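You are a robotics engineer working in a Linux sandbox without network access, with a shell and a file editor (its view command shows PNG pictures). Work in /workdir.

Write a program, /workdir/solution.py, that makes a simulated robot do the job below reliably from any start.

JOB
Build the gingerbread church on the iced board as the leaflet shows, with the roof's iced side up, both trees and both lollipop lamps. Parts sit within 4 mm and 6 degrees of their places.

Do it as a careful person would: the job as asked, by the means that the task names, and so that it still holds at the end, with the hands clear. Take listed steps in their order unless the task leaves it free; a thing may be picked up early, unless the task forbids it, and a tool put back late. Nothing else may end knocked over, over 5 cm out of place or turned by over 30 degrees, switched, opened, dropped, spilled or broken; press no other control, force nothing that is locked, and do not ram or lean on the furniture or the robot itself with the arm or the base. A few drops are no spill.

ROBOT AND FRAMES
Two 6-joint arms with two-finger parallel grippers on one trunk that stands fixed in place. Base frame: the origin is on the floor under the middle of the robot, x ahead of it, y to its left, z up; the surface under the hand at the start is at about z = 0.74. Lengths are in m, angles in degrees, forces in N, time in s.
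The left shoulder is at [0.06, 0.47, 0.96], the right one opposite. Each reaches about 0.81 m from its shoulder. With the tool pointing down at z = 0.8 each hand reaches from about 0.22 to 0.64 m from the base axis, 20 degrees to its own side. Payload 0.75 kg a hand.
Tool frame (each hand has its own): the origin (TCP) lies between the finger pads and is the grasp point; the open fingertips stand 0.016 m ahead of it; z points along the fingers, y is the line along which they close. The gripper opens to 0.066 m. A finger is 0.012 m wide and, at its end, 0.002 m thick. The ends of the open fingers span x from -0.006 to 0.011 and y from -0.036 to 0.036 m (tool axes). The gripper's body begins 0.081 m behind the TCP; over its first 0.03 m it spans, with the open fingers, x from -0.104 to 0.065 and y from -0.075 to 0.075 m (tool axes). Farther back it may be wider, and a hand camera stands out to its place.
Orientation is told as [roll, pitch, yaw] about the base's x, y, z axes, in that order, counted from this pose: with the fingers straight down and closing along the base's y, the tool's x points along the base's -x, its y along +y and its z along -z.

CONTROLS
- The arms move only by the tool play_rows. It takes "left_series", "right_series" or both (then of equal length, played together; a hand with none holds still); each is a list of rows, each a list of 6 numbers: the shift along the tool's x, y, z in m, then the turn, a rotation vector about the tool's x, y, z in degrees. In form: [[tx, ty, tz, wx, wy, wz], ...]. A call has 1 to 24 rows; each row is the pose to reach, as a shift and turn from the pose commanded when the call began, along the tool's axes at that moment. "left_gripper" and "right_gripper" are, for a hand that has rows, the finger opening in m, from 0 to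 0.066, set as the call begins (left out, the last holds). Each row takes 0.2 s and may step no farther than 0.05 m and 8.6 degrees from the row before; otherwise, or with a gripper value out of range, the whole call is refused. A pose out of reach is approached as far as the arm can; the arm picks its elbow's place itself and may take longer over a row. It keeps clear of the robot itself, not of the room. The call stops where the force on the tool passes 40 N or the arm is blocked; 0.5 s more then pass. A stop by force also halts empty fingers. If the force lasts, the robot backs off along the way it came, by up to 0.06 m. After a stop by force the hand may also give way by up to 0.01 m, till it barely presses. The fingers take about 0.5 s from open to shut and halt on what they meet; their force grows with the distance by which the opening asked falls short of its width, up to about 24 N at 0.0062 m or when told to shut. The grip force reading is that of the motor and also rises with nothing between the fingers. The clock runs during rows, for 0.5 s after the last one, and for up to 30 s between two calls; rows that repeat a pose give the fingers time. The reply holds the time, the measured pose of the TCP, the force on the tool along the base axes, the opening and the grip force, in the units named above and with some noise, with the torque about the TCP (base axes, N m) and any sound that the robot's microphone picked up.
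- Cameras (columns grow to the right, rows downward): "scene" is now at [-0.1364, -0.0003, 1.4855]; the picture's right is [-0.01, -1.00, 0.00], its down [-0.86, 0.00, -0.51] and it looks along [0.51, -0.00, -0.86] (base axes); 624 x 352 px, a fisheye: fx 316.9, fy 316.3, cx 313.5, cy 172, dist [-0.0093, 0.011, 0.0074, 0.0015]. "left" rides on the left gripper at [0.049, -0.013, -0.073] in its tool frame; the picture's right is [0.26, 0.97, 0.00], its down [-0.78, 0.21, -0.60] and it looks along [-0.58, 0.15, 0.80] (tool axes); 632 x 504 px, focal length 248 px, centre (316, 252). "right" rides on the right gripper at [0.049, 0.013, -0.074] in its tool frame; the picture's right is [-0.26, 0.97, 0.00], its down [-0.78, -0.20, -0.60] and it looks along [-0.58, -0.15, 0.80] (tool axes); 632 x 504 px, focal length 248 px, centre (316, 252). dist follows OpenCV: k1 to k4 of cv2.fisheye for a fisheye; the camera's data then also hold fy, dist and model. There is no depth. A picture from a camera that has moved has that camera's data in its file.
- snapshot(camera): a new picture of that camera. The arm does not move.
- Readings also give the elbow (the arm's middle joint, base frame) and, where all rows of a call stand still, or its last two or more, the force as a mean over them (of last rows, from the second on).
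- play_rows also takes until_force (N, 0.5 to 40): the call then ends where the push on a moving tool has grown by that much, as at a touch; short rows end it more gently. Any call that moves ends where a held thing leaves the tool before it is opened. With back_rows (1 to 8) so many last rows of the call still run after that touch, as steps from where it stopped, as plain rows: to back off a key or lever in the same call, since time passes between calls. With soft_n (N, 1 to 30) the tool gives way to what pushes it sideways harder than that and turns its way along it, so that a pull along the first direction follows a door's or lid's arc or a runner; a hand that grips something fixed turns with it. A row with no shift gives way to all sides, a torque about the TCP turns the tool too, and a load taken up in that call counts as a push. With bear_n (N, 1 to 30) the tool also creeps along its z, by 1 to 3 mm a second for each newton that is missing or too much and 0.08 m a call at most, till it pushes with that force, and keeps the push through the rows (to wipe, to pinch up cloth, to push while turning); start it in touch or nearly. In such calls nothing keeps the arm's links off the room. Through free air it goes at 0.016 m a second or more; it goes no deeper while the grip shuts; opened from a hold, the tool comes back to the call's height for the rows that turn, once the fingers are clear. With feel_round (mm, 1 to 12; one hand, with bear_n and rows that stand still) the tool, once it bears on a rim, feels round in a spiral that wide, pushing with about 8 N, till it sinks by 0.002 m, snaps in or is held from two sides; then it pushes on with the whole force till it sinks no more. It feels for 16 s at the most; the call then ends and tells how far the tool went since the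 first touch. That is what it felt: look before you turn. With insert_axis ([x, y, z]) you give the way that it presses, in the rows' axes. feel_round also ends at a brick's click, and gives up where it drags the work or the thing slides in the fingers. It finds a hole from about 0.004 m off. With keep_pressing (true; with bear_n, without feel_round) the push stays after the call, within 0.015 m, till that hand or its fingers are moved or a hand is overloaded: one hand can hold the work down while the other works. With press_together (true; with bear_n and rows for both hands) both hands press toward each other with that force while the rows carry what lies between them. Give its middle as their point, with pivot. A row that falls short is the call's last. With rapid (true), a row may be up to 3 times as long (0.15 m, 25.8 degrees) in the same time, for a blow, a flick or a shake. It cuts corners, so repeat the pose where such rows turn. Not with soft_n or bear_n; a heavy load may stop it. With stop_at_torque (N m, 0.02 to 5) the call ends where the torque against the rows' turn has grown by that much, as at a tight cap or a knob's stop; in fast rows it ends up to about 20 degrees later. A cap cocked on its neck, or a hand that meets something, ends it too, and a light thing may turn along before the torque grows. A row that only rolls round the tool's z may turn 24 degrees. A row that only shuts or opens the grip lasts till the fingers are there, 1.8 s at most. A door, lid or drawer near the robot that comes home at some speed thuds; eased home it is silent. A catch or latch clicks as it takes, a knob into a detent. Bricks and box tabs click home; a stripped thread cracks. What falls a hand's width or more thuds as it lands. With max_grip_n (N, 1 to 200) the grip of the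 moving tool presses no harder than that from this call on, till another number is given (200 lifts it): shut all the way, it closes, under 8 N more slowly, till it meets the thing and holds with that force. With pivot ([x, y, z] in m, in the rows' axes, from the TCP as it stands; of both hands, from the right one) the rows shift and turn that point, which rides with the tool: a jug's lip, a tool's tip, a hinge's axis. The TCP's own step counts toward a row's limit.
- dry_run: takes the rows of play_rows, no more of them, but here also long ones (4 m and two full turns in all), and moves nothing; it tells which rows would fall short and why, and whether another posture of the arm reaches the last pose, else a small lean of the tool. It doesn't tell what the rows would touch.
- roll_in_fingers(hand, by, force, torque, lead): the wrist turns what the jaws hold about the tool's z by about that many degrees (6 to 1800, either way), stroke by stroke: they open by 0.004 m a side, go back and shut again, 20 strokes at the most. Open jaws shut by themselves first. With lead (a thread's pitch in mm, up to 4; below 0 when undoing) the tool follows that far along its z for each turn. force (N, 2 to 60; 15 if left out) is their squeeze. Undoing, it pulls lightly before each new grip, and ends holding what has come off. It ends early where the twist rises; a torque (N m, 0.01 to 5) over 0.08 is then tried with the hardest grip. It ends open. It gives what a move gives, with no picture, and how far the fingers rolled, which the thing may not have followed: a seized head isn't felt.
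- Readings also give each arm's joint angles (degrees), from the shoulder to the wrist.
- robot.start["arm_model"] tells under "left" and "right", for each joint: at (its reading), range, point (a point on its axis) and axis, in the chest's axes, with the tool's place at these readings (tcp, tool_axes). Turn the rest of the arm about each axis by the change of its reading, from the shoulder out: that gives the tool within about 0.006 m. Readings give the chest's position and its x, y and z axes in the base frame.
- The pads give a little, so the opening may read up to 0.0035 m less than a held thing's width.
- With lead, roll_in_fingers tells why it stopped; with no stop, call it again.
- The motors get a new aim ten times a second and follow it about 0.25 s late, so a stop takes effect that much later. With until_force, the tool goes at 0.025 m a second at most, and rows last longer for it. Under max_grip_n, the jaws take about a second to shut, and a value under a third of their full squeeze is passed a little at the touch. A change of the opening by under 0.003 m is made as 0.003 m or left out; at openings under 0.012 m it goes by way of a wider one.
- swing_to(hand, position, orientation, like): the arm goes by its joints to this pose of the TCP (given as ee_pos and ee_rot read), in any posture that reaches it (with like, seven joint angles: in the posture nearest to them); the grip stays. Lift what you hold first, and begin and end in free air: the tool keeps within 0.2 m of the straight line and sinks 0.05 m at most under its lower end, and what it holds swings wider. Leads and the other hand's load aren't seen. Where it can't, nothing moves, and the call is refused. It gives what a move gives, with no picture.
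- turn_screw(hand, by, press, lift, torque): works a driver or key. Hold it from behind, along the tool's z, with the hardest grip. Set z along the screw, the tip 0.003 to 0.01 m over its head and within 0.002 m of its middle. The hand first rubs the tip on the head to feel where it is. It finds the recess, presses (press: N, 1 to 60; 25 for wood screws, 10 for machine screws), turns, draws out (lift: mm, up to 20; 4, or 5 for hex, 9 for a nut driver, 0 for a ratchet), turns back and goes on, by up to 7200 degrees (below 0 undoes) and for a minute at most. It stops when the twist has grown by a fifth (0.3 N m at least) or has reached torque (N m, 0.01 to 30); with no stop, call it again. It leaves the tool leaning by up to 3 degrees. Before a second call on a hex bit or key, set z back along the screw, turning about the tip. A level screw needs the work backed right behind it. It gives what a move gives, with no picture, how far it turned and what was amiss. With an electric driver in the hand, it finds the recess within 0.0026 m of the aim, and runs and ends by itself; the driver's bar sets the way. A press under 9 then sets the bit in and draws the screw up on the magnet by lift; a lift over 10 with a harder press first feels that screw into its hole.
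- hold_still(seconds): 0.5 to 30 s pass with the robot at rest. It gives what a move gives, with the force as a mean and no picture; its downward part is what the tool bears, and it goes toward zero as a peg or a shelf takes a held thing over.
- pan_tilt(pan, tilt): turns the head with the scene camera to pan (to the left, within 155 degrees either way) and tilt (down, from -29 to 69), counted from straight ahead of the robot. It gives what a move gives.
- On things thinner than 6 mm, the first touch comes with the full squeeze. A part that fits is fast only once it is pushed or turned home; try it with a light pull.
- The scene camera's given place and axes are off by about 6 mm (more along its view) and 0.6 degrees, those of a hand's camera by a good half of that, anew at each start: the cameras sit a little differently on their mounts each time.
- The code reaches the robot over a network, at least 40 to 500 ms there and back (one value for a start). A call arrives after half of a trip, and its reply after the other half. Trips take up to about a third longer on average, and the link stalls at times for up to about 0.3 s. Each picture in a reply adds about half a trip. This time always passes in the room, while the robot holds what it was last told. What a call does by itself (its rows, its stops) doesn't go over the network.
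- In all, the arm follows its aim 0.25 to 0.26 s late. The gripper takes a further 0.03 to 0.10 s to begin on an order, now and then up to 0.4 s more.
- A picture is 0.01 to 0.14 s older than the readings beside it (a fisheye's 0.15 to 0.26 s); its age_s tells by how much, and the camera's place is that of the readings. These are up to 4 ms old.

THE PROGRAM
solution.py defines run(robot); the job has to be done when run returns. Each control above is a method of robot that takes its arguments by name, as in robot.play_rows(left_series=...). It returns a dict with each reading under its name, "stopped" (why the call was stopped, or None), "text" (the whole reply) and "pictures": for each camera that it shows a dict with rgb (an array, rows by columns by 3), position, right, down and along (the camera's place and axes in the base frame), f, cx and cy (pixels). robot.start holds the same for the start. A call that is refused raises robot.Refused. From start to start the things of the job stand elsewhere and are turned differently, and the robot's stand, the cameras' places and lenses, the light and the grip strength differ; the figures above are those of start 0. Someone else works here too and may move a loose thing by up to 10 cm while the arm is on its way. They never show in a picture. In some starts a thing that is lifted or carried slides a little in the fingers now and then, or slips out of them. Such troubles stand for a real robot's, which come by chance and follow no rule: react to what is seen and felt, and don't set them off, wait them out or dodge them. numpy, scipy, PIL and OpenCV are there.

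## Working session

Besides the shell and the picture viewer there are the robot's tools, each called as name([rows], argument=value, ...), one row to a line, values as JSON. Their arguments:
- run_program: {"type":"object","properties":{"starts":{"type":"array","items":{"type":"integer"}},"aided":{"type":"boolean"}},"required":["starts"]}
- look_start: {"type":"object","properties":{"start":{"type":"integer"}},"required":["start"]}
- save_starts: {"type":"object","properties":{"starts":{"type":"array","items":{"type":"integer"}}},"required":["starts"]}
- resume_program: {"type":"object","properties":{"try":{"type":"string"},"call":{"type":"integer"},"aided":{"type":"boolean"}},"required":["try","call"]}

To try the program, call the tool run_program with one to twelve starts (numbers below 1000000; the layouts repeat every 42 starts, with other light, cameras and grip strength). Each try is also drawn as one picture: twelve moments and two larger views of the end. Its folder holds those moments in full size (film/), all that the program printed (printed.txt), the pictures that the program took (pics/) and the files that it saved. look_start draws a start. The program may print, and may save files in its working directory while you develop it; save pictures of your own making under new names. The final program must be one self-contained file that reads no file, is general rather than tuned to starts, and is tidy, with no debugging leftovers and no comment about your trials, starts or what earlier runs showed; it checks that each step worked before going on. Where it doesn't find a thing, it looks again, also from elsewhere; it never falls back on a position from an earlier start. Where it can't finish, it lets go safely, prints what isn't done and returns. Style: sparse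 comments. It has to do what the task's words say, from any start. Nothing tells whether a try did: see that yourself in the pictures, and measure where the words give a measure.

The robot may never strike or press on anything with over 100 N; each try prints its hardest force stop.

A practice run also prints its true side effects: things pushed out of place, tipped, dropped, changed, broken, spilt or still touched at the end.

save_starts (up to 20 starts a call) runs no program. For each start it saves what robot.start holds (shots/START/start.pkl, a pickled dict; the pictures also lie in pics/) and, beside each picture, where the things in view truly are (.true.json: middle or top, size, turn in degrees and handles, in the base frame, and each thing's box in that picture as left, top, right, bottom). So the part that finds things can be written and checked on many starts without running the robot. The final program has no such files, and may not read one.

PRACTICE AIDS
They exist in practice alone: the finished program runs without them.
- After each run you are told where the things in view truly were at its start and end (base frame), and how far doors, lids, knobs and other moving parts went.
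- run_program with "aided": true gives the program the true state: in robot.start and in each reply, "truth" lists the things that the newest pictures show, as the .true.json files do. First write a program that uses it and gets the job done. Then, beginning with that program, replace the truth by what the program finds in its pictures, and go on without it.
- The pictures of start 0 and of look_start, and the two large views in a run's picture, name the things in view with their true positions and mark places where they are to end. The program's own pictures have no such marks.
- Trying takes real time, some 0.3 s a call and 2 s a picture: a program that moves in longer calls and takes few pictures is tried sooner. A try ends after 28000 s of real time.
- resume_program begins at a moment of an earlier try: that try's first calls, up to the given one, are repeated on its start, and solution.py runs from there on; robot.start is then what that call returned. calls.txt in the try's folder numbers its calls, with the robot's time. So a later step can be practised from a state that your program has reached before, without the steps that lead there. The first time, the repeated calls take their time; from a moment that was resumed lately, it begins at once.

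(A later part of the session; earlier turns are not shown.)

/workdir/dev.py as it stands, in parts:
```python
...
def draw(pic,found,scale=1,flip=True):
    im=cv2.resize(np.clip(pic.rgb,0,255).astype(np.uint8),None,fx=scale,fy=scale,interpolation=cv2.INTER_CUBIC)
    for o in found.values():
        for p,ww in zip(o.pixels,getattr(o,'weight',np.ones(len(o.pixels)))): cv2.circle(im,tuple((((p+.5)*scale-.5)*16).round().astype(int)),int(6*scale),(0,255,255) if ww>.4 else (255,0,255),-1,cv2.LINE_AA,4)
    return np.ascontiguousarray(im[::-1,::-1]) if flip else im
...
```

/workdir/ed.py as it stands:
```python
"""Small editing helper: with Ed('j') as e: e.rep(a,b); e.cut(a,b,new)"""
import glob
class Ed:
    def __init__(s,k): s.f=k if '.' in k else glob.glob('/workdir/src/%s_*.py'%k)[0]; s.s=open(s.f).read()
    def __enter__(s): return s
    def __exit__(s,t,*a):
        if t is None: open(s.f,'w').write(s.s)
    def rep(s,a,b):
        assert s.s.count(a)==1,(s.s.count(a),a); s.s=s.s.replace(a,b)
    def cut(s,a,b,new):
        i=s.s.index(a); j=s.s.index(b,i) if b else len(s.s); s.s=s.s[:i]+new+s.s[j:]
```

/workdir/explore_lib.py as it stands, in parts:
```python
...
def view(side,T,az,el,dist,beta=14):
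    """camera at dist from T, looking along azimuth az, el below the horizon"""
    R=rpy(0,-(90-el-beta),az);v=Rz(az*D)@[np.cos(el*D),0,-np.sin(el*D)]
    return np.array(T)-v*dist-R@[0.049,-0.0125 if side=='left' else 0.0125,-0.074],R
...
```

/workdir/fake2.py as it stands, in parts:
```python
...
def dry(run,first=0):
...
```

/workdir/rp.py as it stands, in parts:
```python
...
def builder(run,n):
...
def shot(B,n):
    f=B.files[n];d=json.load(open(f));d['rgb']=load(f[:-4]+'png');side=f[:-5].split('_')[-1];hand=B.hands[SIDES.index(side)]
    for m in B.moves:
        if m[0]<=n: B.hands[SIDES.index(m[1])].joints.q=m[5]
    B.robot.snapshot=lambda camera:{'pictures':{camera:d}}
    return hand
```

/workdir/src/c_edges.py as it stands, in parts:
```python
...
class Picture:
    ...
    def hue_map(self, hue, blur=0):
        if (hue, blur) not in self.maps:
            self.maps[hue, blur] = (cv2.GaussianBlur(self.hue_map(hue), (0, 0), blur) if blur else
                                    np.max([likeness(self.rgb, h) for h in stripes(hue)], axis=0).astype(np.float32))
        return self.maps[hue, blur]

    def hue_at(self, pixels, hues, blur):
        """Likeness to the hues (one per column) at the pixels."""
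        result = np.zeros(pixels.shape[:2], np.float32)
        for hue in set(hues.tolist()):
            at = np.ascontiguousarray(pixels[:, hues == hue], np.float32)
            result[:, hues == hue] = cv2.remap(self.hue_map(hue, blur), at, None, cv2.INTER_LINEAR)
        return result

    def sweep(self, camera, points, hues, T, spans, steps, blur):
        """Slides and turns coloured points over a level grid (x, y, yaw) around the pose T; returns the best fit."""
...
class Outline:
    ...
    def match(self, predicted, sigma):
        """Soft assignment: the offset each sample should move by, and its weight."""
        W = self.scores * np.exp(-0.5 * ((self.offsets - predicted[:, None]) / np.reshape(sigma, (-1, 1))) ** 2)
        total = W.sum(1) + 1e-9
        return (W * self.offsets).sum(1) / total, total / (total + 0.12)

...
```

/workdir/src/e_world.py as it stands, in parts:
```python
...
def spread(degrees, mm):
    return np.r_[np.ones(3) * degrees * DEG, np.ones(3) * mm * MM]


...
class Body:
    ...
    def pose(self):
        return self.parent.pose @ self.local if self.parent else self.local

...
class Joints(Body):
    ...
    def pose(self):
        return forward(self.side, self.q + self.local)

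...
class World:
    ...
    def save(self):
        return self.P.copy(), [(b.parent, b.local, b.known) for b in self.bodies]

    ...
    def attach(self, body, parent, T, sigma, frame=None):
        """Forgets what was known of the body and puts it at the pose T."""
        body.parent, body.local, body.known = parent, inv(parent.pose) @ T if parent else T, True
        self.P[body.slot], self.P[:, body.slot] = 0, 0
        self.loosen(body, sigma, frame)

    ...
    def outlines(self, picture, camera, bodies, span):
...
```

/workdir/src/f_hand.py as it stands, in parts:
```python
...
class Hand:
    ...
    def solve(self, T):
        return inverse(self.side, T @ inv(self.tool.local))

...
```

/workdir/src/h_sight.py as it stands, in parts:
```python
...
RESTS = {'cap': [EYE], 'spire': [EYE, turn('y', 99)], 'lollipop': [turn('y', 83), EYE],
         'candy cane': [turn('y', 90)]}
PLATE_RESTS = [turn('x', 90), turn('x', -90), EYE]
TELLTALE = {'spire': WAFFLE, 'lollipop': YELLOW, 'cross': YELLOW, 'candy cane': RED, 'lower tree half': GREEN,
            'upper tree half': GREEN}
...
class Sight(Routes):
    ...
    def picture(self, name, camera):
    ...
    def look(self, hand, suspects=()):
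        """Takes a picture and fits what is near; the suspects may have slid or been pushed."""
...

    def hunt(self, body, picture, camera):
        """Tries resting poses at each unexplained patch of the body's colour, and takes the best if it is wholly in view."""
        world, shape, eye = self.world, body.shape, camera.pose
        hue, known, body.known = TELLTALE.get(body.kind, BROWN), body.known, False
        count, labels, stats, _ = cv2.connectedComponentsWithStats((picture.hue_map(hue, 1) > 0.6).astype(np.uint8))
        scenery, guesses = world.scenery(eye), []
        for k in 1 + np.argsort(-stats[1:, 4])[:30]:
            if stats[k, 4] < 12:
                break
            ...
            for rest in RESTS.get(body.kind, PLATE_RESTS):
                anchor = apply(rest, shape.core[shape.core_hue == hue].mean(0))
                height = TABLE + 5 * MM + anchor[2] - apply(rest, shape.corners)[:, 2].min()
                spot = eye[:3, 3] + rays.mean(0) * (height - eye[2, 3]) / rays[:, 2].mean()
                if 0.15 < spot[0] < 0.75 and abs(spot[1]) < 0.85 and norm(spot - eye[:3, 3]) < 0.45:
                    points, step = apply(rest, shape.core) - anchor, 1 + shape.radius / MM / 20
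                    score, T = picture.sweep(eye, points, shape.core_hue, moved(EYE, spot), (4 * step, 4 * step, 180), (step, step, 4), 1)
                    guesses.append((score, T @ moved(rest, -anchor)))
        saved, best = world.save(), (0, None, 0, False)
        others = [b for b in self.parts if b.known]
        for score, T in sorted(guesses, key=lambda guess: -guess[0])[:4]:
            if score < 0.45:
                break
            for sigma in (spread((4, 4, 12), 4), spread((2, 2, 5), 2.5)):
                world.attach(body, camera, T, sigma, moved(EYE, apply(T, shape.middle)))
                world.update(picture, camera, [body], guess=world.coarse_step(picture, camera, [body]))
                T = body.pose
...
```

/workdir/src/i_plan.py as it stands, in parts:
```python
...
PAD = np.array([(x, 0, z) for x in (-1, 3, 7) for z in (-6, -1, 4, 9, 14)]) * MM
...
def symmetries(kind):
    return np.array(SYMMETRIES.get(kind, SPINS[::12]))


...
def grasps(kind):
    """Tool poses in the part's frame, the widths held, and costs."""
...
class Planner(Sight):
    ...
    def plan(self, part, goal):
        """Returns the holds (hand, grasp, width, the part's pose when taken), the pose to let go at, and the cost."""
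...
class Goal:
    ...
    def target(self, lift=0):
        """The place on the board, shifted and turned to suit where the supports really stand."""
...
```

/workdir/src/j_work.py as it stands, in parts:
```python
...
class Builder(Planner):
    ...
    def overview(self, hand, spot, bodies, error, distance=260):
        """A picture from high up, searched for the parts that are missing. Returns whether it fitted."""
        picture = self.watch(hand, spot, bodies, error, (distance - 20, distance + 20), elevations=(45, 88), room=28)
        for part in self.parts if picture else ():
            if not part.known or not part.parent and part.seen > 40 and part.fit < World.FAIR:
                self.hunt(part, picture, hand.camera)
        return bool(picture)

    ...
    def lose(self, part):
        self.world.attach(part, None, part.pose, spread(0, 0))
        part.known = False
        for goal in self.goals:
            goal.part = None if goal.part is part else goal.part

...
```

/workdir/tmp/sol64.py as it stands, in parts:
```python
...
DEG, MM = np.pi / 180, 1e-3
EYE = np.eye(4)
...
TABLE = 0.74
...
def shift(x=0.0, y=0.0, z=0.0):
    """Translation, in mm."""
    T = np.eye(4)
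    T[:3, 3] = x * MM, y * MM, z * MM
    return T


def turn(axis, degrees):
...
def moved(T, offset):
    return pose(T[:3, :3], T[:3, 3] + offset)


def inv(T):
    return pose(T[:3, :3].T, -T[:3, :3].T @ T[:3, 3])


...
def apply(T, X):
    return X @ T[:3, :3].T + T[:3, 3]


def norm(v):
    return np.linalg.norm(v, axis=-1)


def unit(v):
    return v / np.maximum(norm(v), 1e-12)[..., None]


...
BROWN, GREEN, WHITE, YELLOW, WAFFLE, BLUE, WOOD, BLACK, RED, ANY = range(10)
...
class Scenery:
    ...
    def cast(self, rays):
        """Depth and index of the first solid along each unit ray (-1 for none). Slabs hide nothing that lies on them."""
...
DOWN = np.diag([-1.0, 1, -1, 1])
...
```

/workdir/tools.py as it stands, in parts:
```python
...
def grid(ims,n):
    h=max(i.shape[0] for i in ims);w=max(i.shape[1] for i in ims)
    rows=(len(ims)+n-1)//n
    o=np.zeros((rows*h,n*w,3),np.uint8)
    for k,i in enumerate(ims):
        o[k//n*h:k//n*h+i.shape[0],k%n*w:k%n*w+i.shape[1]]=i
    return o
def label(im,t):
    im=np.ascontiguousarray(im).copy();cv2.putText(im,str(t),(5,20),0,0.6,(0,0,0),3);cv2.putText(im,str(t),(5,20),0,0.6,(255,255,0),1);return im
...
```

View /workdir/tmp/a.png

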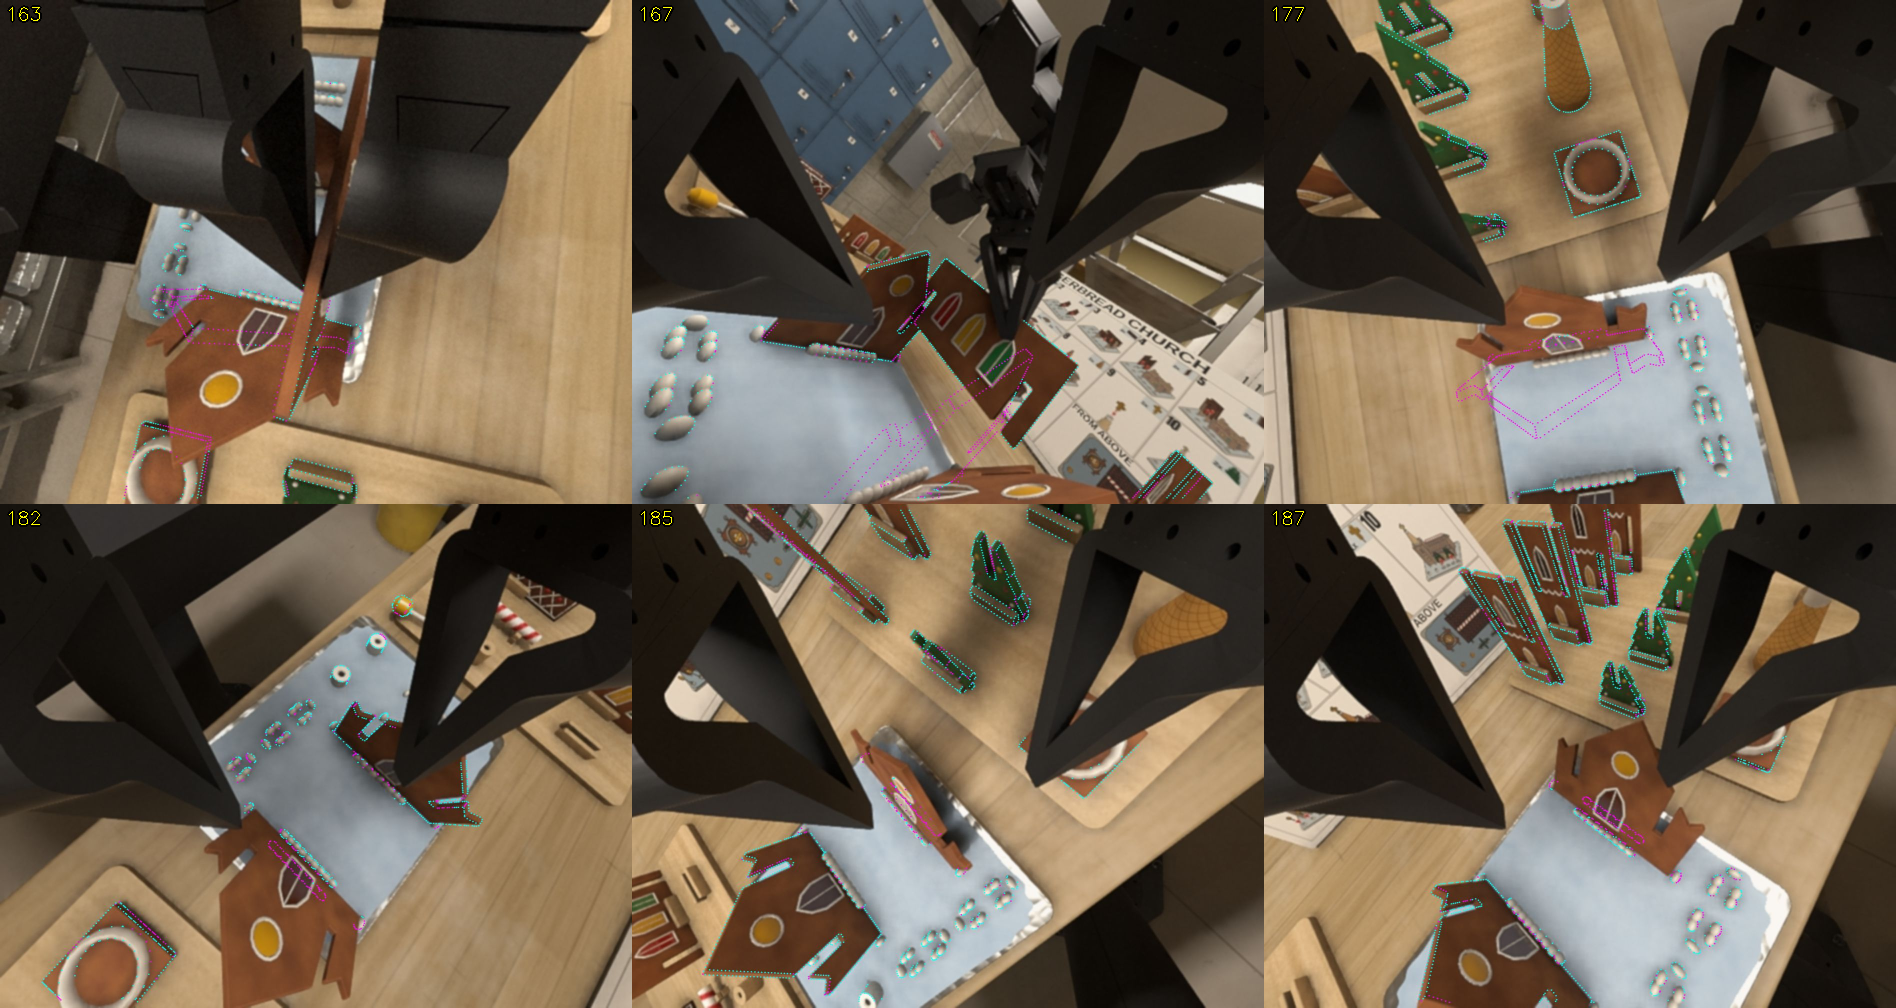

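```bash
cd /workdir && cat > tmp/e1.py <<'E'
from ed import Ed
with Ed('h') as e:
    e.cut('''    def hunt(self, body, picture, camera):''','''        saved, best = world.save(), (0, None, 0, False)''','''    def at_rest(self, body, picture, eye, rays):
        """Scored poses in which the body, lying or standing on the table, would make the patch of colour along the rays."""
        shape = body.shape
        for rest in RESTS.get(body.kind, PLATE_RESTS):
            anchor = apply(rest, shape.core[shape.core_hue == TELLTALE.get(body.kind, BROWN)].mean(0))
            height = TABLE + 5 * MM + anchor[2] - apply(rest, shape.corners)[:, 2].min()
            spot = eye[:3, 3] + rays.mean(0) * (height - eye[2, 3]) / rays[:, 2].mean()
            points, step = apply(rest, shape.core) - anchor, 1 + shape.radius / MM / 20
            score, T = picture.sweep(eye, points, shape.core_hue, moved(EYE, spot), (4 * step, 4 * step, 180), (step, step, 4), 1)
            yield score, T @ moved(rest, -anchor)

    def leaning(self, body, picture, eye, rays):
        """The same for a body that may lean any way: a random search over its turn, its line of sight and its foot's height."""
        shape, patch = body.shape, picture.pixels(eye, eye[:3, 3] + rays[:50]).astype(np.float32)
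        core, size = shape.core - shape.middle, shape.radius * -rays[:, 2].mean() / (eye[2, 3] - TABLE)
        turns, aims = self.rng.standard_normal((1, 3000, 4)), np.r_[rays.mean(0), 0] + np.zeros((1, 3000, 4))
        for scale in (1, 0.6, 0.4, 0.25, 0.15, 0.1):
            noise = scale * self.rng.standard_normal((2, *turns.shape)) * np.minimum(np.arange(turns.shape[1]), 1)[:, None]
            turns, aims = unit(turns + 0.2 * noise[0]), aims + noise[1] * [*[size / 5] * 3, 6 * MM]
            R, aims[..., 3] = Rotation.from_quat(turns.reshape(-1, 4)).as_matrix(), np.clip(aims[..., 3], 0, 12 * MM)
            X, (*ray, foot) = core @ R.transpose(0, 2, 1), aims.reshape(-1, 4).T
            middles = eye[:3, 3] + (ray * (TABLE + foot - X[..., 2].min(1) - eye[2, 3]) / ray[2]).T
            pixels = picture.pixels(eye, X + middles[:, None]).astype(np.float32)
            gaps = np.min([norm(pixels[:, k, None] - patch) for k in range(len(core))], axis=0) / (picture.f * size / 5)
            scores = picture.hue_at(pixels, shape.core_hue, 1).mean(1) * np.mean(1 / (1 + gaps ** 4), 1)
            best = np.argsort(-scores)[:16] if scale == 1 else 90 * np.arange(16) + scores.reshape(16, 90).argmax(1)
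            turns, aims = (np.repeat(a.reshape(-1, 1, 4)[best], 90, 1) for a in (turns, aims))
        return [(scores[k], pose(R[k], middles[k] - R[k] @ shape.middle)) for k in best]

    def hunt(self, body, picture, camera, ways):
        """Tries poses at each unexplained patch of the body's colour, and takes the best if it is wholly in view."""
        world, shape, eye = self.world, body.shape, camera.pose
        hue, known, body.known = TELLTALE.get(body.kind, BROWN), body.known, False
        count, labels, stats, _ = cv2.connectedComponentsWithStats((picture.hue_map(hue, 1) > 0.6).astype(np.uint8))
        scenery, guesses = world.scenery(eye), []
        for k in 1 + np.argsort(-stats[1:, 4])[:30]:
            if stats[k, 4] < 12:
                break
            rays = picture.rays(eye, self.rng.permutation(np.argwhere(labels == k)[:, ::-1])[:300])
            rays = rays[np.isin(scenery.hue[scenery.cast(rays)[1]], (ANY, WOOD, BLUE, WHITE))]
            if len(rays) < max(10, min(stats[k, 4], 300) / 4) or rays[:, 2].mean() > -0.2:
                continue
            spot = eye[:3, 3] + rays.mean(0) * (TABLE + 25 * MM - eye[2, 3]) / rays[:, 2].mean()
            if 0.15 < spot[0] < 0.75 and abs(spot[1]) < 0.85 and norm(spot - eye[:3, 3]) < 0.45:
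                guesses += ways(body, picture, eye, rays)
''')
with Ed('j') as e:
    e.rep("self.hunt(part, picture, hand.camera)","self.hunt(part, picture, hand.camera, self.at_rest)")
E
PYTHONPATH=.:$PYTHONPATH python3 tmp/e1.py && cat > tmp/lean.py <<'E'
import sys,re,time
from rp import *
run,cp,idx=sys.argv[1],int(sys.argv[2]),int(sys.argv[3]);ims=[]
for n in map(int,sys.argv[4:]):
    B=builder(run,cp);p=B.things[idx];B.lose(p)
    for h in B.hands:
        if h.held: B.lose(h.held);h.held=None
        h.opening=66
    h=shot(B,n);pic=B.look(h)
    t=time.time();G=[]
    def ways(*a):
        r=B.leaning(*a);G.extend(r);return r
    B.hunt(p,pic,h.camera,ways)
    G.sort(key=lambda g:-g[0])
    print(n,'%.1fs'%(time.time()-t),len(G)//16,'patches',[(round(float(s),2),int(np.arccos(T[2,2])/DEG)) for s,T in G[:6]],p.known,'%.2f'%p.fit,p.middle*1000 if p.known else '',np.arccos(p.pose[2,2])/DEG if p.known else '')
    if not p.known and G: B.world.attach(p,None,G[0][1],spread(0,0))
    f=B.world.outlines(pic,h.camera,[p],3) if p.known else {}
    for o in f.values(): o.weight=o.match(np.zeros(len(o.hue)),0.9)[1]
    ims.append(label(draw(pic,f),str(n)))
save('tmp/a.png',grid(ims,3))
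E
ls runs/066_start181/state* | head -5; grep " look " runs/066_start181/log.txt | awk '$1>180 && $1<230{printf "%s ",$1}'; echo; PYTHONPATH=.:$PYTHONPATH python3 tmp/lean.py 066_start181 $(ls runs/066_start181/state* | sed -n 3p | tr -dc 0-9 | tail -c 4) 6 175 177 179 182 185 187
```

```text
runs/066_start181/state0046.pkl
runs/066_start181/state0075.pkl
runs/066_start181/state0127.pkl
runs/066_start181/state0232.pkl
runs/066_start181/state0324.pkl
182 185 187 189 192 195 198 202 206 208 210 212 214 217 220 222 225 227 
175 7.8s 1 patches [(0.92, 107), (0.91, 112), (0.89, 106), (0.88, 30), (0.88, 113), (0.86, 130)] True 0.71 [423.25 -94.33 796.71] 31.69149066141903
177 5.6s 1 patches [(0.85, 103), (0.84, 30), (0.83, 31), (0.83, 92), (0.83, 33), (0.83, 30)] True 0.75 [423.67 -93.36 796.6 ] 31.487116446466242
179 5.8s 2 patches [(0.87, 103), (0.86, 99), (0.83, 110), (0.8, 133), (0.8, 39), (0.79, 9)] False 0.40  
182 11.3s 3 patches [(0.92, 114), (0.92, 114), (0.92, 111), (0.91, 120), (0.91, 110), (0.91, 120)] False 0.53  
185 7.3s 1 patches [(0.89, 104), (0.87, 106), (0.87, 98), (0.87, 131), (0.87, 127), (0.86, 134)] False 0.37  
187 12.5s 3 patches [(0.95, 129), (0.94, 117), (0.94, 116), (0.94, 121), (0.93, 98), (0.93, 110)] False 0.28  
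```

```bash
cd /workdir && cat > tmp/e1.py <<'E'
from ed import Ed
with Ed('h') as e:
    e.rep("(picture.f * size / 5)\n","(picture.f * size / 6)\n")
    e.rep("np.mean(1 / (1 + gaps ** 4), 1)\n","np.mean(1 / (1 + gaps ** 4), 1)\n            scores += 0.08 * R[:, :, 2] @ body.pose[:3, 2]\n")
    e.rep("key=lambda guess: -guess[0])[:4]:","key=lambda guess: -guess[0])[:4 if ways == self.at_rest else 8]:")
E
PYTHONPATH=.:$PYTHONPATH python3 tmp/e1.py; (PYTHONPATH=.:$PYTHONPATH python3 tmp/lean.py 066_start189 640 20 656 658 661 665 669 671 > tmp/o2.txt; cp tmp/a.png tmp/b.png) & PYTHONPATH=.:$PYTHONPATH python3 tmp/lean.py 066_start181 127 6 175 177 179 182 185 187 189 192 195; wait; cat tmp/o2.txt
```

```text
175 13.2s 1 patches [(0.95, 29), (0.93, 28), (0.93, 27), (0.93, 31), (0.92, 31), (0.92, 35)] True 0.71 [423.41 -94.14 796.26] 31.763971450033434
177 6.9s 1 patches [(0.9, 28), (0.89, 31), (0.89, 31), (0.89, 30), (0.88, 29), (0.87, 29)] True 0.75 [423.67 -93.37 796.61] 31.487995202357485
179 6.8s 2 patches [(0.87, 29), (0.86, 28), (0.85, 11), (0.85, 30), (0.85, 99), (0.85, 29)] True 0.73 [423.85 -93.52 796.35] 31.35142415231433
182 11.5s 3 patches [(0.97, 12), (0.97, 20), (0.96, 15), (0.96, 22), (0.96, 22), (0.95, 4)] False 0.80  
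185 7.9s 1 patches [(0.91, 34), (0.88, 51), (0.88, 23), (0.88, 26), (0.88, 32), (0.87, 104)] True 0.70 [423.92 -95.13 795.84] 34.22056229751356
187 15.6s 3 patches [(0.99, 11), (0.99, 16), (0.98, 21), (0.98, 3), (0.98, 14), (0.98, 13)] True 0.81 [424.23 -94.88 797.1 ] 34.28661980801113
189 7.2s 1 patches [(0.74, 32), (0.72, 40), (0.72, 31), (0.71, 2), (0.7, 2), (0.69, 7)] False 0.44  
192 1.9s 1 patches [(0.44, 58), (0.43, 61), (0.43, 64), (0.43, 92), (0.43, 74), (0.43, 61)] False 0.00  
195 6.3s 1 patches [(0.8, 58), (0.8, 60), (0.79, 42), (0.78, 34), (0.77, 58), (0.77, 33)] True 0.71 [427.4  -89.14 787.21] 35.8304265056025
656 8.6s 1 patches [(0.76, 51), (0.76, 48), (0.76, 60), (0.76, 52), (0.76, 50), (0.75, 54)] True 0.75 [362.   -14.79 782.93] 59.55487655147959
658 8.7s 1 patches [(0.66, 18), (0.66, 29), (0.66, 25), (0.65, 17), (0.65, 16), (0.65, 18)] True 0.69 [361.35 -16.77 786.99] 42.316464751451505
661 7.3s 1 patches [(0.6, 5), (0.6, 5), (0.6, 20), (0.6, 11), (0.59, 13), (0.59, 7)] False 0.40  
665 7.1s 1 patches [(0.67, 14), (0.65, 14), (0.65, 28), (0.64, 29), (0.62, 8), (0.62, 15)] False 0.39  
669 9.2s 3 patches [(0.52, 39), (0.52, 43), (0.52, 46), (0.51, 41), (0.51, 42), (0.51, 41)] False 0.21  
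671 8.9s 1 patches [(0.83, 23), (0.83, 24), (0.83, 24), (0.81, 28), (0.8, 27), (0.79, 27)] False 0.34  
```

```bash
cd /workdir && cat > tmp/e1.py <<'E'
from ed import Ed
with Ed('i') as e:
    e.rep("'spire': [(74, 17, 0), (55, 22.5, 0.6), (40, 28.4, 0.6), (25, 34.3, 0.6), (7, 39.2, 0.5)],",
          "'spire': [(74, 17, 0), (55, 22.5, 0), (40, 28.4, 0), (25, 34.3, 0), (7, 39.2, 0.5)],")
    e.rep("""        yield shift(z=height) @ turn('y', tilt) @ DOWN @ shift(-3, 0, -reach), width, cost + (reach / 11) ** 3 / 2 + abs(tilt) / 150
""","""        G = shift(z=height) @ turn('y', tilt) @ DOWN @ shift(-3, 0, -reach)
        on_slope = np.clip(67.5 - apply(G, PAD)[:, 2].min() / MM, 0, 6) * (kind == 'spire' and height > 12.5)  # It would squeeze out.
        yield G, width, cost + on_slope / 4 + (reach / 11) ** 3 / 2 + abs(tilt) / 150
""")
    e.rep("goal.hover, obstacles, elbow=55)","goal.hover, obstacles, elbow=68 if kind == 'nave wall' else 55)")
    e.rep("for rise in (0, 2, 4)], (5, 0.2), 0.75)","for rise in (0, 2, 4)], (5, 0.2), 0.62)")
with Ed('j') as e:
    e.rep('''searched for the parts that are missing. Returns whether it fitted."""''','''searched for the parts that are missing. Returns it if it fitted."""''')
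    e.rep("        return bool(picture)\n","        return picture\n")
    e.rep("            if sum(fitted) < 2:","            if fitted.count(None) > 1:")
    e.rep("([last, last] if last[0] > 0.1 else [])","[last] * (3 if last[0] > 0.1 else 0)")
    e.rep("""            self.overview(hand, spot, [self.board], np.zeros((1, len(self.world.P))), 240)
""","""            picture = self.overview(hand, spot, [self.board], np.zeros((1, len(self.world.P))), 240)
            if picture and not part.known:
                self.hunt(part, picture, hand.camera, self.leaning)
""")
    e.rep("""        world.attach(part, self.board, self.board.pose @ goal.target(), spread(goal.play, 0.8))
""","""        drift = np.clip((inv(self.board.pose) @ part.pose - goal.target())[:2, 3] / MM, -goal.slack, goal.slack)
        world.attach(part, self.board, self.board.pose @ shift(*drift) @ goal.target(), spread(goal.play, 0.8))
""")
E
PYTHONPATH=.:$PYTHONPATH python3 tmp/e1.py; cat fake2.py; cat src/g_routes.py | sed -n 1,109p
```

```text
"""fake.py from a real run's first checkpoint. Usage: fake2.py FIRST_GOAL RUN_startS ... (goals before FIRST are teleported)"""
from fake import *
def dry(run,first=0):
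    f=sorted(glob.glob(f'runs/{run}/state*.pkl'))[0];st=pickle.load(open(f,'rb'))
    B=Dry(int(run.split('start')[1])%42);W=B.world
    for h in B.hands: B.anchor(h,B.home(h))
    for b,(parent,local,known) in zip(W.bodies,st['bodies']):
        if b in B.things: b.parent,b.local,b.known=None if parent is None else W.bodies[parent],local,known
    B.leaflet_anchor=st['own']['leaflet_anchor'];B.surveyed=True
    for p in B.parts[-4:]:
        if p.known and p.kind=='lollipop' and abs(p.pose[2,2])<.5:
            O=Obstacles([(B.trays[0].shape,B.trays[0].pose),(TABLE_TOP,EYE)]);T=p.pose
            for _ in range(2):
                a,b=[apply(T,np.array([0,0,z*MM])) for z in (2,58)];ends=[]
                for c,r in ((a,2.05),(b,8.9)):
                    on=B.trays[0].shape.distance(apply(inv(B.trays[0].pose),np.r_[c[:2],B.trays[0].pose[2,3]-2*MM][None]))[0]<0
                    ends.append(np.r_[c[:2],(B.trays[0].pose[2,3] if on else TABLE)+r*MM])
                z=unit(ends[1]-ends[0]);x=unit(np.cross([0,0,1],z));T=pose(np.c_[x,np.cross(z,x),z],ends[0]-2*MM*z)
            while O.clearance(p.shape.skin,T,3)<-.3+O.clearance(p.shape.skin,shift(z=0)@T,3)*0-p.shape.skin[:,3].max()/MM: T=shift(z=.5)@T
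            p.local=T
    for g in B.goals[:first]:
        p=next(p for p in B.parts if p.kind==g.kind and p.parent is not B.board);W.attach(p,B.board,B.board.pose@g.at,spread(.1,.1));g.part=p;p.known=True
    return B
if __name__=='__main__':
    first=int(sys.argv[1])
    for run in sys.argv[2:]:
        t=time.time();B=dry(run,first)
        info=' '.join('%s'%(apply(inv(B.trays[0].pose),p.middle)*1000).round() if p.known else 'UNKNOWN '+p.kind for p in B.parts[-4:] if p.kind=='lollipop' or not p.known)
        try:
            for g in B.goals[first:]: B.tidy_up();B.install(g)
        except Failed as e: B.notes.append('FAILED '+str(e))
        print(run,B.n,info,' '.join(B.notes),'%.0fs'%(time.time()-t),flush=True)


# ---------------------------------------------------------------- getting about

PLATFORM = Shape().box((500, 1400, 130), BLACK, shift(-45, 0, 705), step=900).done()
MAST = Shape().box((300, 400, 900), BLACK, shift(-180, 0, 800), step=900).done()
ARM_BASE = Shape().box((210, 210, 90), BLACK, shift(z=-135), step=900).box((110, 110, 70), BLACK, shift(z=-45), step=900).done()
TABLE_TOP = Shape().box((1000, 1800, 60), WOOD, shift(600, 0, 680), step=900).done()
LEAFLET = Shape().box((60, 520, 340), WHITE, shift(110, -220, -8) @ turn('y', 15) @ shift(30), step=900).done()
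UNSEEN = Shape().box((400, 1400, 90), WOOD, shift(400, 0, 740), step=900).done()


class Routes(Motion):
    """Moves through free air around everything that is known."""

    def __init__(self, robot):
        super().__init__(robot)
        self.rng = np.random.default_rng(0)
        self.leaflet_anchor, self.surveyed = None, False

    def home(self, hand):
        return inverse(hand.side, shift(370, 450 if hand.side == 'left' else -450, 1070) @ DOWN)[0]

    def obstacles(self, without=(), arms=(), extra=()):
        placed = self.world.placed(without) + [(PLATFORM, EYE), (MAST, EYE), (TABLE_TOP, EYE), *extra]
        placed += [(ARM_BASE, moved(EYE, SHOULDER[side])) for side in SIDES] + [s for hand in arms for s in hand.placed()]
        if self.leaflet_anchor is not None:
            placed.append((LEAFLET, self.leaflet_anchor))
        return Obstacles(placed + ([] if self.surveyed else [(UNSEEN, EYE)]))

    def route(self, hand, goal, margin):
        """Corners of a joint-space path; it may come as close as its two ends are only near them."""
        obstacles = self.obstacles([hand.held], [self.other(hand)])
        ends = [hand.q, goal]
        end_poses = [forward(hand.side, q) for q in ends]
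        end_room = [obstacles.clearance(hand.skin(q), reach=margin) for q in ends]
        if end_room[1] < 0:
            return None

        def free(q):
            T = forward(hand.side, q)
            need = min(margin, *(room - 1.5 + 0.12 * max(sum(apart(T, E)) - 15, 0) for E, room in zip(end_poses, end_room)))
            return joint_margin(q) > -8 and obstacles.clearance(hand.skin(q), reach=margin) >= need - 0.01

        @functools.cache
        def passable(i, j):
            a, b = nodes[i], nodes[j]
            count = int(np.abs(b - a) @ [0.55, 0.55, 0.4, 0.25, 0.25, 0.12] / (16 * MM)) + 2
            return all(free(a + t * (b - a)) for t in self.rng.permutation(np.arange(1, count + 1) / count))

        vias = [moved(T @ shift(z=-back), [0, 0, up * MM] + inward * MM * unit(SHOULDER[hand.side] - T[:3, 3]))
                for T in end_poses for back, up, inward in ((0, 45, 0), (45, 0, 0), (30, 110, 30), (0, 200, 70), (110, 30, 30))]
        qs, margins = inverse(hand.side, np.array(vias))
        raised = [np.r_[a[0], a[1] - up * DEG, a[2], b[3:]] for a in ends for up, b in ((10, a), (30, ends[0]), (30, ends[1]))]
        nodes = ends + list(qs[margins > 0]) + raised + [self.home(hand)]
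        for _ in range(3):
            Q = np.array(nodes) * [1, 1, 1, 0.5, 0.6, 0.35]
            lengths = norm(Q[:, None] - Q) + 0.12
            while True:
                before = shortest_path(lengths, indices=0, return_predecessors=True)[1]
                chain = [1]
                while before[chain[0]] >= 0:
                    chain.insert(0, int(before[chain[0]]))
                bad = next((edge for edge in zip(chain, chain[1:]) if not passable(*edge)), None)
                if not bad:
                    break
                lengths[bad] = lengths[bad[::-1]] = 0
            if len(chain) > 1:
                return [nodes[k] for k in chain[1:]]
            mixes = [nodes[a] + (nodes[b] - nodes[a]) * self.rng.random(6) - [0, 0.3, 0, 0, 0, 0] * self.rng.random(6)
                     for a, b in self.rng.integers(len(nodes), size=(24, 2))]
            nearby = [end + self.rng.normal(0, 9 * DEG, 6) for _ in range(12) for end in ends]
            for samples in (mixes, nearby):
                nodes += [q for q in np.clip(samples, LOWEST, HIGHEST) if free(q)][:8]
        return None

    def give_way(self, hand):
        """A short move away from the other arm."""
        arm, obstacles = Obstacles(self.other(hand).placed()), self.obstacles([hand.held])
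        least = obstacles.clearance(hand.skin(hand.q), reach=10) - 0.1
        near = [q for q in self.rng.normal(hand.q, 3 * DEG, (100, 6)) if joint_margin(q) > 0 and obstacles.clearance(hand.skin(q)) > least]
        self.follow(hand, self.joint_path(hand, [max([hand.q, *near], key=lambda q: arm.clearance(hand.skin(q), reach=80))], 15))

    def travel(self, hand, goal, opening=None):
        """Moves to true joint angles if there is a free way."""
        present, hand.opening = hand.opening, opening or hand.opening
        corners = self.route(hand, goal, 22) or self.route(hand, goal, 10)
        hand.opening = present
        if corners:
            try:
                self.follow(hand, self.joint_path(hand, corners, 30 if hand.held else 42), opening=opening)
            except Failed as problem:
                if CROWDED in str(problem):
                    self.give_way(hand)
                raise
            if hand.adrift or apart(forward(hand.side, goal), forward(hand.side, hand.q))[0] > 8:
                self.anchor(hand, goal - hand.joints.local)
        return bool(corners)

    def go(self, hand, T, opening=None):
        goal, margin = hand.solve(T)
        if margin < -3 or not self.travel(hand, goal, opening):
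            raise Failed('no free way for the %s arm' % hand.side)

    def park(self, hand):
        """Sends the arm home; the other one makes way first if it has to."""
        if np.abs(hand.q - self.home(hand)).max() > 4 * DEG and not self.travel(hand, self.home(hand)):
            self.travel(self.other(hand), self.home(self.other(hand)))
            self.go(hand, forward(hand.side, self.home(hand)))
```

```bash
cd /workdir && sed -n 1,60p fake.py | head -70; (python3 fake2.py 0 066_start181 064_start90 064_start167 061_start60 > tmp/o1.txt 2>&1 &  python3 fake2.py 0 064_start92 061_start95 061_start70 062_start104 > tmp/o2.txt 2>&1; wait); cat tmp/o1.txt tmp/o2.txt
```

```text
"""Kinematic stand-in for the robot, with vision replaced by the truth: tests planning only."""
from dev import *
import warnings;warnings.simplefilter("ignore")
class Fake:
    class Refused(Exception): pass
    def __init__(s,n):
        s.start=start(n);s.T={d:read_tool(s.start,d) for d in SIDES};s.open={d:.066 for d in SIDES};s.calls=0;s.rows=0;s.width=6
    def reply(s):
        r={'stopped':None,'text':''};s.calls+=1
        for d in SIDES:
            r[d+'_ee_pos']=s.T[d][:3,3].tolist();r[d+'_ee_rot']=Rotation.from_matrix((s.T[d]@DOWN)[:3,:3]).as_euler('xyz',degrees=True).tolist();r[d+'_opening']=s.open[d];r[d+'_gripper_force']=5
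        return r
    def pan_tilt(s,**k): return s.reply()
    def swing_to(s,hand,position,orientation,like):
        s.T[hand]=pose(Rotation.from_euler('xyz',orientation,degrees=True).as_matrix(),position)@DOWN;return s.reply()
    def play_rows(s,**k):
        for d in SIDES:
            if d+'_series' in k:
                R=np.array(k[d+'_series']);P=[EYE]+[expm(np.r_[r[3:]*DEG,r[:3]]) for r in R];s.rows+=len(R)
                for a,b in zip(P,P[1:]):
                    mm,dg=apart(a,b);assert mm<50 and dg<8.6,(mm,dg)
                s.T[d]=s.T[d]@P[-1]
                if d+'_gripper' in k: s.open[d]=k[d+'_gripper'] or (s.width-2)*MM
        return s.reply()
LAY=pickle.load(open('tmp/loose.pkl','rb')) if os.path.exists('tmp/loose.pkl') else {}
class Dry(Builder):
    def __init__(s,n):
        super().__init__(Fake(n));s.n=n;s.notes=[];s.looks=0
        for h in s.hands: h.lead[:]=0;h.learn=lambda *a:None
    def survey(s):
        L=true_layout(s.n)
        for h in s.hands: s.anchor(h,s.home(h))
        for b in [s.board]+s.trays: s.world.attach(b,None,L[b.kind],level(.3,1))
        for b in s.parts: b.known=b.parent is not None
        for b,T in zip(s.parts[-4:],loose_poses(s.n,L)): s.world.attach(b,None,T,level(1,1))
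        s.leaflet_anchor=s.trays[0].pose;s.surveyed=True
    def look(s,hand,suspects=()):
        s.looks+=1
        for b in s.things: b.fit,b.seen=.8,100
        return True
    def watch(s,hand,focus,bodies,error,distances=(140,270),suspects=(),**limits):
        v=s.viewpoints(hand,focus,distances,3,**limits)
        if not any(s.travel(hand,q,66) for q in v): s.notes.append('noview')
        s.world.P*=1e-3
        return s.look(hand)
    def search(s,part): part.known=True;h=part.middle[2];part.local=resting(part.kind,part.local) if part.kind in BARRELS else shift(z=-2.5)@part.local;s.notes.append('drop%.0f'%((h-part.middle[2])*1000));s.notes.append('aside %s'%(part.middle*1000).round())
    def close_on(s,hand,body,G,width): s.robot.width=width;super().close_on(hand,body,G,width)
    def plan(s,part,goal):
        t=time.time();holds,rel,c=super().plan(part,goal)
        if isinstance(part,Body) and part.parent not in [h.tool for h in s.hands]: s.notes.append(''.join(h[0].side[0].upper() for h in holds)+'%.0f'%c+('(%.0fs)'%(time.time()-t) if time.time()-t>5 else ''))
        return holds,rel,c
def rest(kind,R,xy,z0):
    T=R.copy();T[:3,3]=np.r_[xy,z0-apply(R,SHAPES[kind].corners)[:,2].min()];return T
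def loose_poses(n,L):
    out=[L['right tray']@shift(-230,-20,6),L['right tray']@shift(-230,-110,0)];rng=np.random.default_rng(n)
    if n%42 in (11,18,20,28,41): out[1]=L['right tray']@rest('spire',turn('z',rng.uniform(0,360))@turn('y',99),[-.23,-.11],0)
    lol=LAY[n%42][:2];out+=lol
    for x in (-145,-210)[:2-len(lol)]: out.append(L['left tray']@shift(x,0,0))
    return out
if __name__=='__main__':
066_start181 13 [-222.  -17.    7.] [-187.  169.    6.] L0 LR14 L9 L1 RL14 RL14 RL16 RL16 L2 L11 R3 L5(12s) R2 R3 R2 R1 R1 R1 L3 L4 82s
064_start90 6 [-178.  105.    6.] [-70. 277.  -1.] L0 L6 L4 L1 RL13 RL14 RL15 RL15 L2 L9 RL16 L5(7s) R2 R4 R2 R1 R2 R1 L6 L3 57s
064_start167 41 [-124.  -21.    2.] [-94. 299.  -2.] L0 L3 L5 L1 RL13 RL13 RL15 RL15 L3 L9 RL14 L5(5s) R4 RL14 R5 R1 R3 R1 inf drop6 aside [571. 579. 747.] L3 L3 81s
061_start60 18 [-112.  -19.    2.] [-185.  164.    6.] L0 L0 L0 L0 R1 R3 RL15 RL15 L1 L4 L1 L5(12s) R4 RL14 L13 RLRL37 RL16 RL16 L6 inf drop3 aside [489. 630. 747.] L3 89s
064_start92 8 [-215.   35.    6.] [-213.  -14.    6.] L0 LR14 L6 L1 RL13 RL13 RL15 RL15 L2 L10 R5 L5(12s) R2 R3 R2 R1 R1 R1 L6 L3 72s
061_start95 11 [-177.   97.    6.] [-211.  240.   -2.] L3 LR14 LR14 LR14 R1 R2 RL17 R3 L3 LR19(6s) R3 L6(6s) R4 R2 R2 R1 R1 R1 L6 L9 58s
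061_start70 28 [-164.  -10.    8.] [ 21. 308.  -1.] L0 LR14 L3 L0 R3 RL14 RL15 RL15 L2 L7 R3 L5(9s) R2 R2 R2 R1 R1 R1 inf drop6 aside [382. 528. 747.] L5 L3 87s
062_start104 20 [-26. 237.   6.] [-225.   32.    7.] L0 L0 L0 L0 R1 R2 RL15 RL15 L1 noview L4 R4 L5(8s) R3 RL14 LRL30 RLRL50 R2 R3 L11 inf drop5 aside [515. 624. 747.] L4 88s
```

```bash
cd /workdir && cat > tmp/nv2.py <<'E'
from fake2 import *
for run in sys.argv[1:]:
    B=dry(run,2);g=B.goals[2];p=[p for p in B.parts if p.kind=='nave wall'][0]
    holds,rel,c=B.plan(p,g)
    T=B.board.pose@g.target()@rel@holds[-1][1];q=holds[-1][0].solve(T)[0]
    print(run,(B.board.pose@g.at)[:3,3].round(3),[h[0].side for h in holds],'%.1f'%c,'elbow %.0f'%(q[2]/DEG),(holds[-1][1][:3,3]*1000).round(),holds[-1][1][:3,2].round(2))
    G,w,costs=grasps('nave wall')
    for h in B.hands:
        TT=(B.board.pose@g.target()@symmetries('nave wall'))[:,None]@G
        q,m=h.solve(TT);ok=(m>10)&(w<7)
        sc=np.where(ok,2*costs+(np.maximum(68-q[...,2]/DEG,0)/8)**2,99);k=np.unravel_index(sc.argmin(),sc.shape)
        print('   ',h.side,'%.1f elbow %.0f'%(sc[k],q[k][2]/DEG))
E
PYTHONPATH=.:$PYTHONPATH python3 tmp/nv2.py 066_start181 064_start90 064_start92 064_start167 061_start70 066_start193
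```

```text
066_start181 [ 0.46 -0.01  0.75] ['left'] 8.6 elbow 52 [13. -0. 57.] [ 0.5   0.   -0.87]
    left 0.7 elbow 68
    right 0.5 elbow 66
064_start90 [0.46 0.01 0.75] ['left'] 4.4 elbow 60 [15.  0. 61.] [ 0.5   0.   -0.87]
    left 0.7 elbow 65
    right 0.7 elbow 72
064_start92 [ 0.46 -0.01  0.75] ['left'] 6.5 elbow 55 [15. -0. 61.] [ 0.5  -0.   -0.87]
    left 0.7 elbow 70
    right 0.5 elbow 66
064_start167 [0.48 0.03 0.75] ['left'] 4.6 elbow 60 [15. -0. 61.] [ 0.5  -0.   -0.87]
    left 0.7 elbow 65
    right 1.1 elbow 68
061_start70 [ 0.43 -0.01  0.75] ['left'] 3.3 elbow 67 [15.  0. 61.] [ 0.5  -0.   -0.87]
    left 0.5 elbow 71
    right 0.5 elbow 74
066_start193 [ 0.43 -0.01  0.75] ['left'] 4.8 elbow 60 [15. -0. 61.] [ 0.5  -0.   -0.87]
    left 0.7 elbow 65
    right 0.5 elbow 76
```

```bash
cd /workdir && awk '$1>=228 && $1<=262' runs/066_start181/log.txt | cut -c1-4,16-150 | grep -v "uncert\|look" | head; cat mk.py; sed -n 120,200p dbg.py; ls runs/066_start189/state* | tail -5; python3 mk.py stop=4 state=runs/066_start181/state0232.pkl
```

```text
 230 watch NOVIEW 
 230 watch NOVIEW 
 230 watch NOVIEW 
 230 watch NOVIEW 
 230 watch NOVIEW 
 230 watch NOVIEW 
 230 FAILED in search the gable was not found
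 232 checkpoint 232
 232 ===== 1 gable
 234 line l off [ -0.5   1.1  -0.9 mm   0.1   0.2   0.1 deg] f [-1.   0.4  1.9]  
"""mk.py [stop=N] [state=runs/X/stateNNNN.pkl] [skip=1,2] [extra=file]: builds solution.py with the debug layer."""
import glob,sys,base64,zlib
o=dict(a.split('=') for a in sys.argv[1:]);t=''
if 'stop' in o: t+='STOP_AFTER = %s\n'%o['stop']
if 'skip' in o: t+='SKIP = (%s,)\n'%o['skip']
if 'state' in o: t+='STATE = %r\n'%base64.b64encode(zlib.compress(open(o['state'],'rb').read())).decode()
src=''.join(open(f).read() for f in sorted(glob.glob('/workdir/src/*.py')))+'\n\n'+open('/workdir/dbg.py').read().replace('#OPTIONS\n',t)
if 'extra' in o: src+='\n\n'+open(o['extra']).read()
open('/workdir/solution.py','w').write(src);compile(src,'solution.py','exec')
    checkpoint(s)
    if k >= STOP_AFTER:
        raise SystemExit
    say('=====', k, goal.kind)
    inner_install(s, goal)
    if goal.part:
        say('placed', k, goal.kind, six(inv(goal.at) @ goal.part.local), 'true-est', true_error(s, goal.part))


Builder.seat, Builder.install = seat, install
traced('look', show_look)
traced('line', show_line)
def show_sink(s, r, hand, mm):
    goal, release = s.now
    return 'part %s step %.1f f %s' % (part_off(s, hand), mm, np.array(s.reply[hand.side + '_ft_force']))


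traced('sink', show_sink)
traced('peck', lambda s, r, goal, hand, place, top, bottom: '%s %s %s' % (goal.kind, top, 'through' if r else 'CAUGHT'))
traced('grip', lambda s, r, hand, opening, *a, **k: '%s %s -> %.1f %.1f N' % (hand.side[0], opening, hand.opening, hand.force))
traced('hunt', lambda s, r, b, *a, **k: '%s %s %.2f %s %s' % (b.kind, b.middle.round(3) * 1000, b.fit, b.pose[:3, 2], true_error(s, b)) if b.known else '')
traced('plan', lambda s, r, part, goal: '' if not isinstance(part, Body) else 'NONE' if not r[0] else ' > '.join('%s %s dir %s' % (h.side[0], (G[:3, 3] / MM).round(0), G[:3, 2]) for h, G, w, at in r[0]) + ' release ' + six(r[1]) + ' cost %.1f' % r[2])
traced('take', lambda s, r, hand, part, G, w: '%s %s' % (part.kind, six(inv(G) @ inv(part.local))))
traced('survey', lambda s, r: ' '.join('\n   %s %s %s' % (h.side, h.joints.local / DEG, six(inv(h.mount) @ h.camera.local)) for h in s.hands) + ' '.join('\n   %s %s %s' % (b.kind, b.known, b.middle.round(4) * 1000) for b in [s.board] + s.parts[-4:]))
traced('confirm', lambda s, r, b, *a, **k: '%s %s true-est %s' % (b.kind, r, true_error(s, b)))
traced('straighten', lambda s, r, g: '%s %s' % (g.kind, g.part and six(inv(g.at) @ g.part.local)))
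traced('anchor', lambda s, r, h, q: '%s adrift %s off %s' % (h.side, h.adrift, (h.joints.q - q) / DEG))
traced('calibrate', lambda s, r, *a: str(r))
traced('put_aside', lambda s, r, *a, **k: str(r))
traced('watch', lambda s, r, *a, **k: '' if r else 'NOVIEW')
traced('inspect', lambda s, r: 'done')
traced('seat', lambda s, r, *a, **k: '')
traced('lose', lambda s, r, b: b.kind)
traced('search', lambda s, r, b: b.kind)
traced('measure_held', lambda s, r, hand, *a, **k: '%s in hand %s true-est %s' % (hand.held.kind, six(inv(hand.held.local)), true_error(s, hand.held)))
traced('carry', lambda s, r, *a: '')
traced('close_on', lambda s, r, *a: '')
traced('uncertainty', lambda s, r, e: '%.2f' % r)
traced('draw_board_near', lambda s, r: '%s %.1f' % (s.board.pose[:3, 3] * 1000, heading(s.board.pose)))


inner_follow, MOVES = Motion.follow, []


def follow(s, hand, path, *a, **k):
    q0 = hand.joints.q.copy()
    inner_follow(s, hand, path, *a, **k)
    if sys._getframe(2).f_code.co_name == 'peck':
        say('line', show_line(s, 0, hand, forward(hand.side, path[-1])))
    MOVES.append((TAP.n, hand.side, q0, np.array(path) - hand.joints.local, hand.command.copy(), hand.joints.q.copy(), hand.held and hand.held.kind))


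Motion.follow = follow


def run(robot):
    global TAP, ALL_GOALS
    TAP = Tap(robot)
    state = STATE and pickle.loads(zlib.decompress(base64.b64decode(STATE)))
    if state:
        TAP.start = {**state['start'], 'pictures': {c: {**p, 'rgb': np.zeros(p['rgb'], np.uint8)} for c, p in state['start']['pictures'].items()}}
    builder = Builder(TAP)
    ALL_GOALS = list(builder.goals)
    builder.goals = [g for k, g in enumerate(ALL_GOALS) if k not in SKIP]
    try:
        if state:
            restore(builder, state)
            builder.survey = builder.draw_board_near = builder.clear_site = lambda: None
        try:
            builder.build()
        except Failed as e:
            print('Giving up:', e)
        builder.finish()
        for k, g in enumerate(ALL_GOALS):
            if g.part:
                say('final', k, g.kind, six(inv(g.at) @ g.part.local), 'miss %.2f' % g.miss())
        if TAP.truth:
            for name in ('scene', 'left', 'right'):
                TAP.snapshot(camera=name)
                say('truth', name, TAP.truth)
    except SystemExit:
runs/066_start189/state0573.pkl
runs/066_start189/state0605.pkl
runs/066_start189/state0640.pkl
runs/066_start189/state0732.pkl
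runs/066_start189/state0810.pkl
```

resume_program(try="066_start181", call=232, aided=true)

```text
start 181: the program ran to its end; ended at 1201 s after 174 calls; force stops 0; side effects: none; picture: runs/067_start181/film.png
truly, at the start (base frame, m): iced cake board middle [0.462, 0.029, 0.751], turned -91.0 degrees; gingerbread gable middle [0.56, 0.43, 0.804], turned 0.0 degrees; nave wall middle [0.56, 0.296, 0.781], turned 0.0 degrees; roof panel middle [0.39, 0.43, 0.785], turned 0.0 degrees; tower wall middle [0.591, -0.174, 0.81], turned 4.0 degrees; tower wall middle [0.599, -0.308, 0.81], turned 4.0 degrees; cookie tree half middle [0.476, -0.182, 0.779], turned 4.0 degrees; cookie tree half middle [0.485, -0.316, 0.785], turned 4.0 degrees; lollipop middle [0.338, 0.212, 0.757], turned -77.0 degrees; gingerbread gable middle [0.56, 0.364, 0.804], turned 0.0 degrees; nave wall middle [0.56, 0.23, 0.781], turned 0.0 degrees; roof panel middle [0.39, 0.364, 0.785], turned 0.0 degrees; tower wall middle [0.595, -0.24, 0.81], turned 4.0 degrees; tower wall middle [0.604, -0.374, 0.81], turned 4.0 degrees; cookie tree half middle [0.48, -0.248, 0.779], turned 4.0 degrees; cookie tree half middle [0.489, -0.381, 0.785], turned 4.0 degrees
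truly, at the end (base frame, m): iced cake board middle [0.39, 0.034, 0.751], turned -91.0 degrees; gingerbread gable middle [0.418, -0.067, 0.806], turned -2.0 degrees; nave wall middle [0.46, -0.013, 0.783], turned -92.0 degrees; roof panel middle [0.39, 0.43, 0.785], turned 0.0 degrees; tower wall middle [0.591, -0.174, 0.81], turned 4.0 degrees; tower wall middle [0.599, -0.308, 0.81], turned 4.0 degrees; cookie tree half middle [0.476, -0.182, 0.779], turned 4.0 degrees; cookie tree half middle [0.485, -0.316, 0.785], turned 4.0 degrees; lollipop middle [0.338, 0.214, 0.757], turned -78.0 degrees; gingerbread gable middle [0.421, 0.043, 0.806], turned -2.0 degrees; nave wall middle [0.379, -0.011, 0.783], turned -91.0 degrees; roof panel middle [0.39, 0.364, 0.785], turned 0.0 degrees; tower wall middle [0.595, -0.24, 0.81], turned 4.0 degrees; tower wall middle [0.604, -0.374, 0.81], turned 4.0 degrees; cookie tree half middle [0.48, -0.248, 0.779], turned 4.0 degrees; cookie tree half middle [0.489, -0.381, 0.785], turned 4.0 degrees
calls 406 real 258 s cpu 56
```

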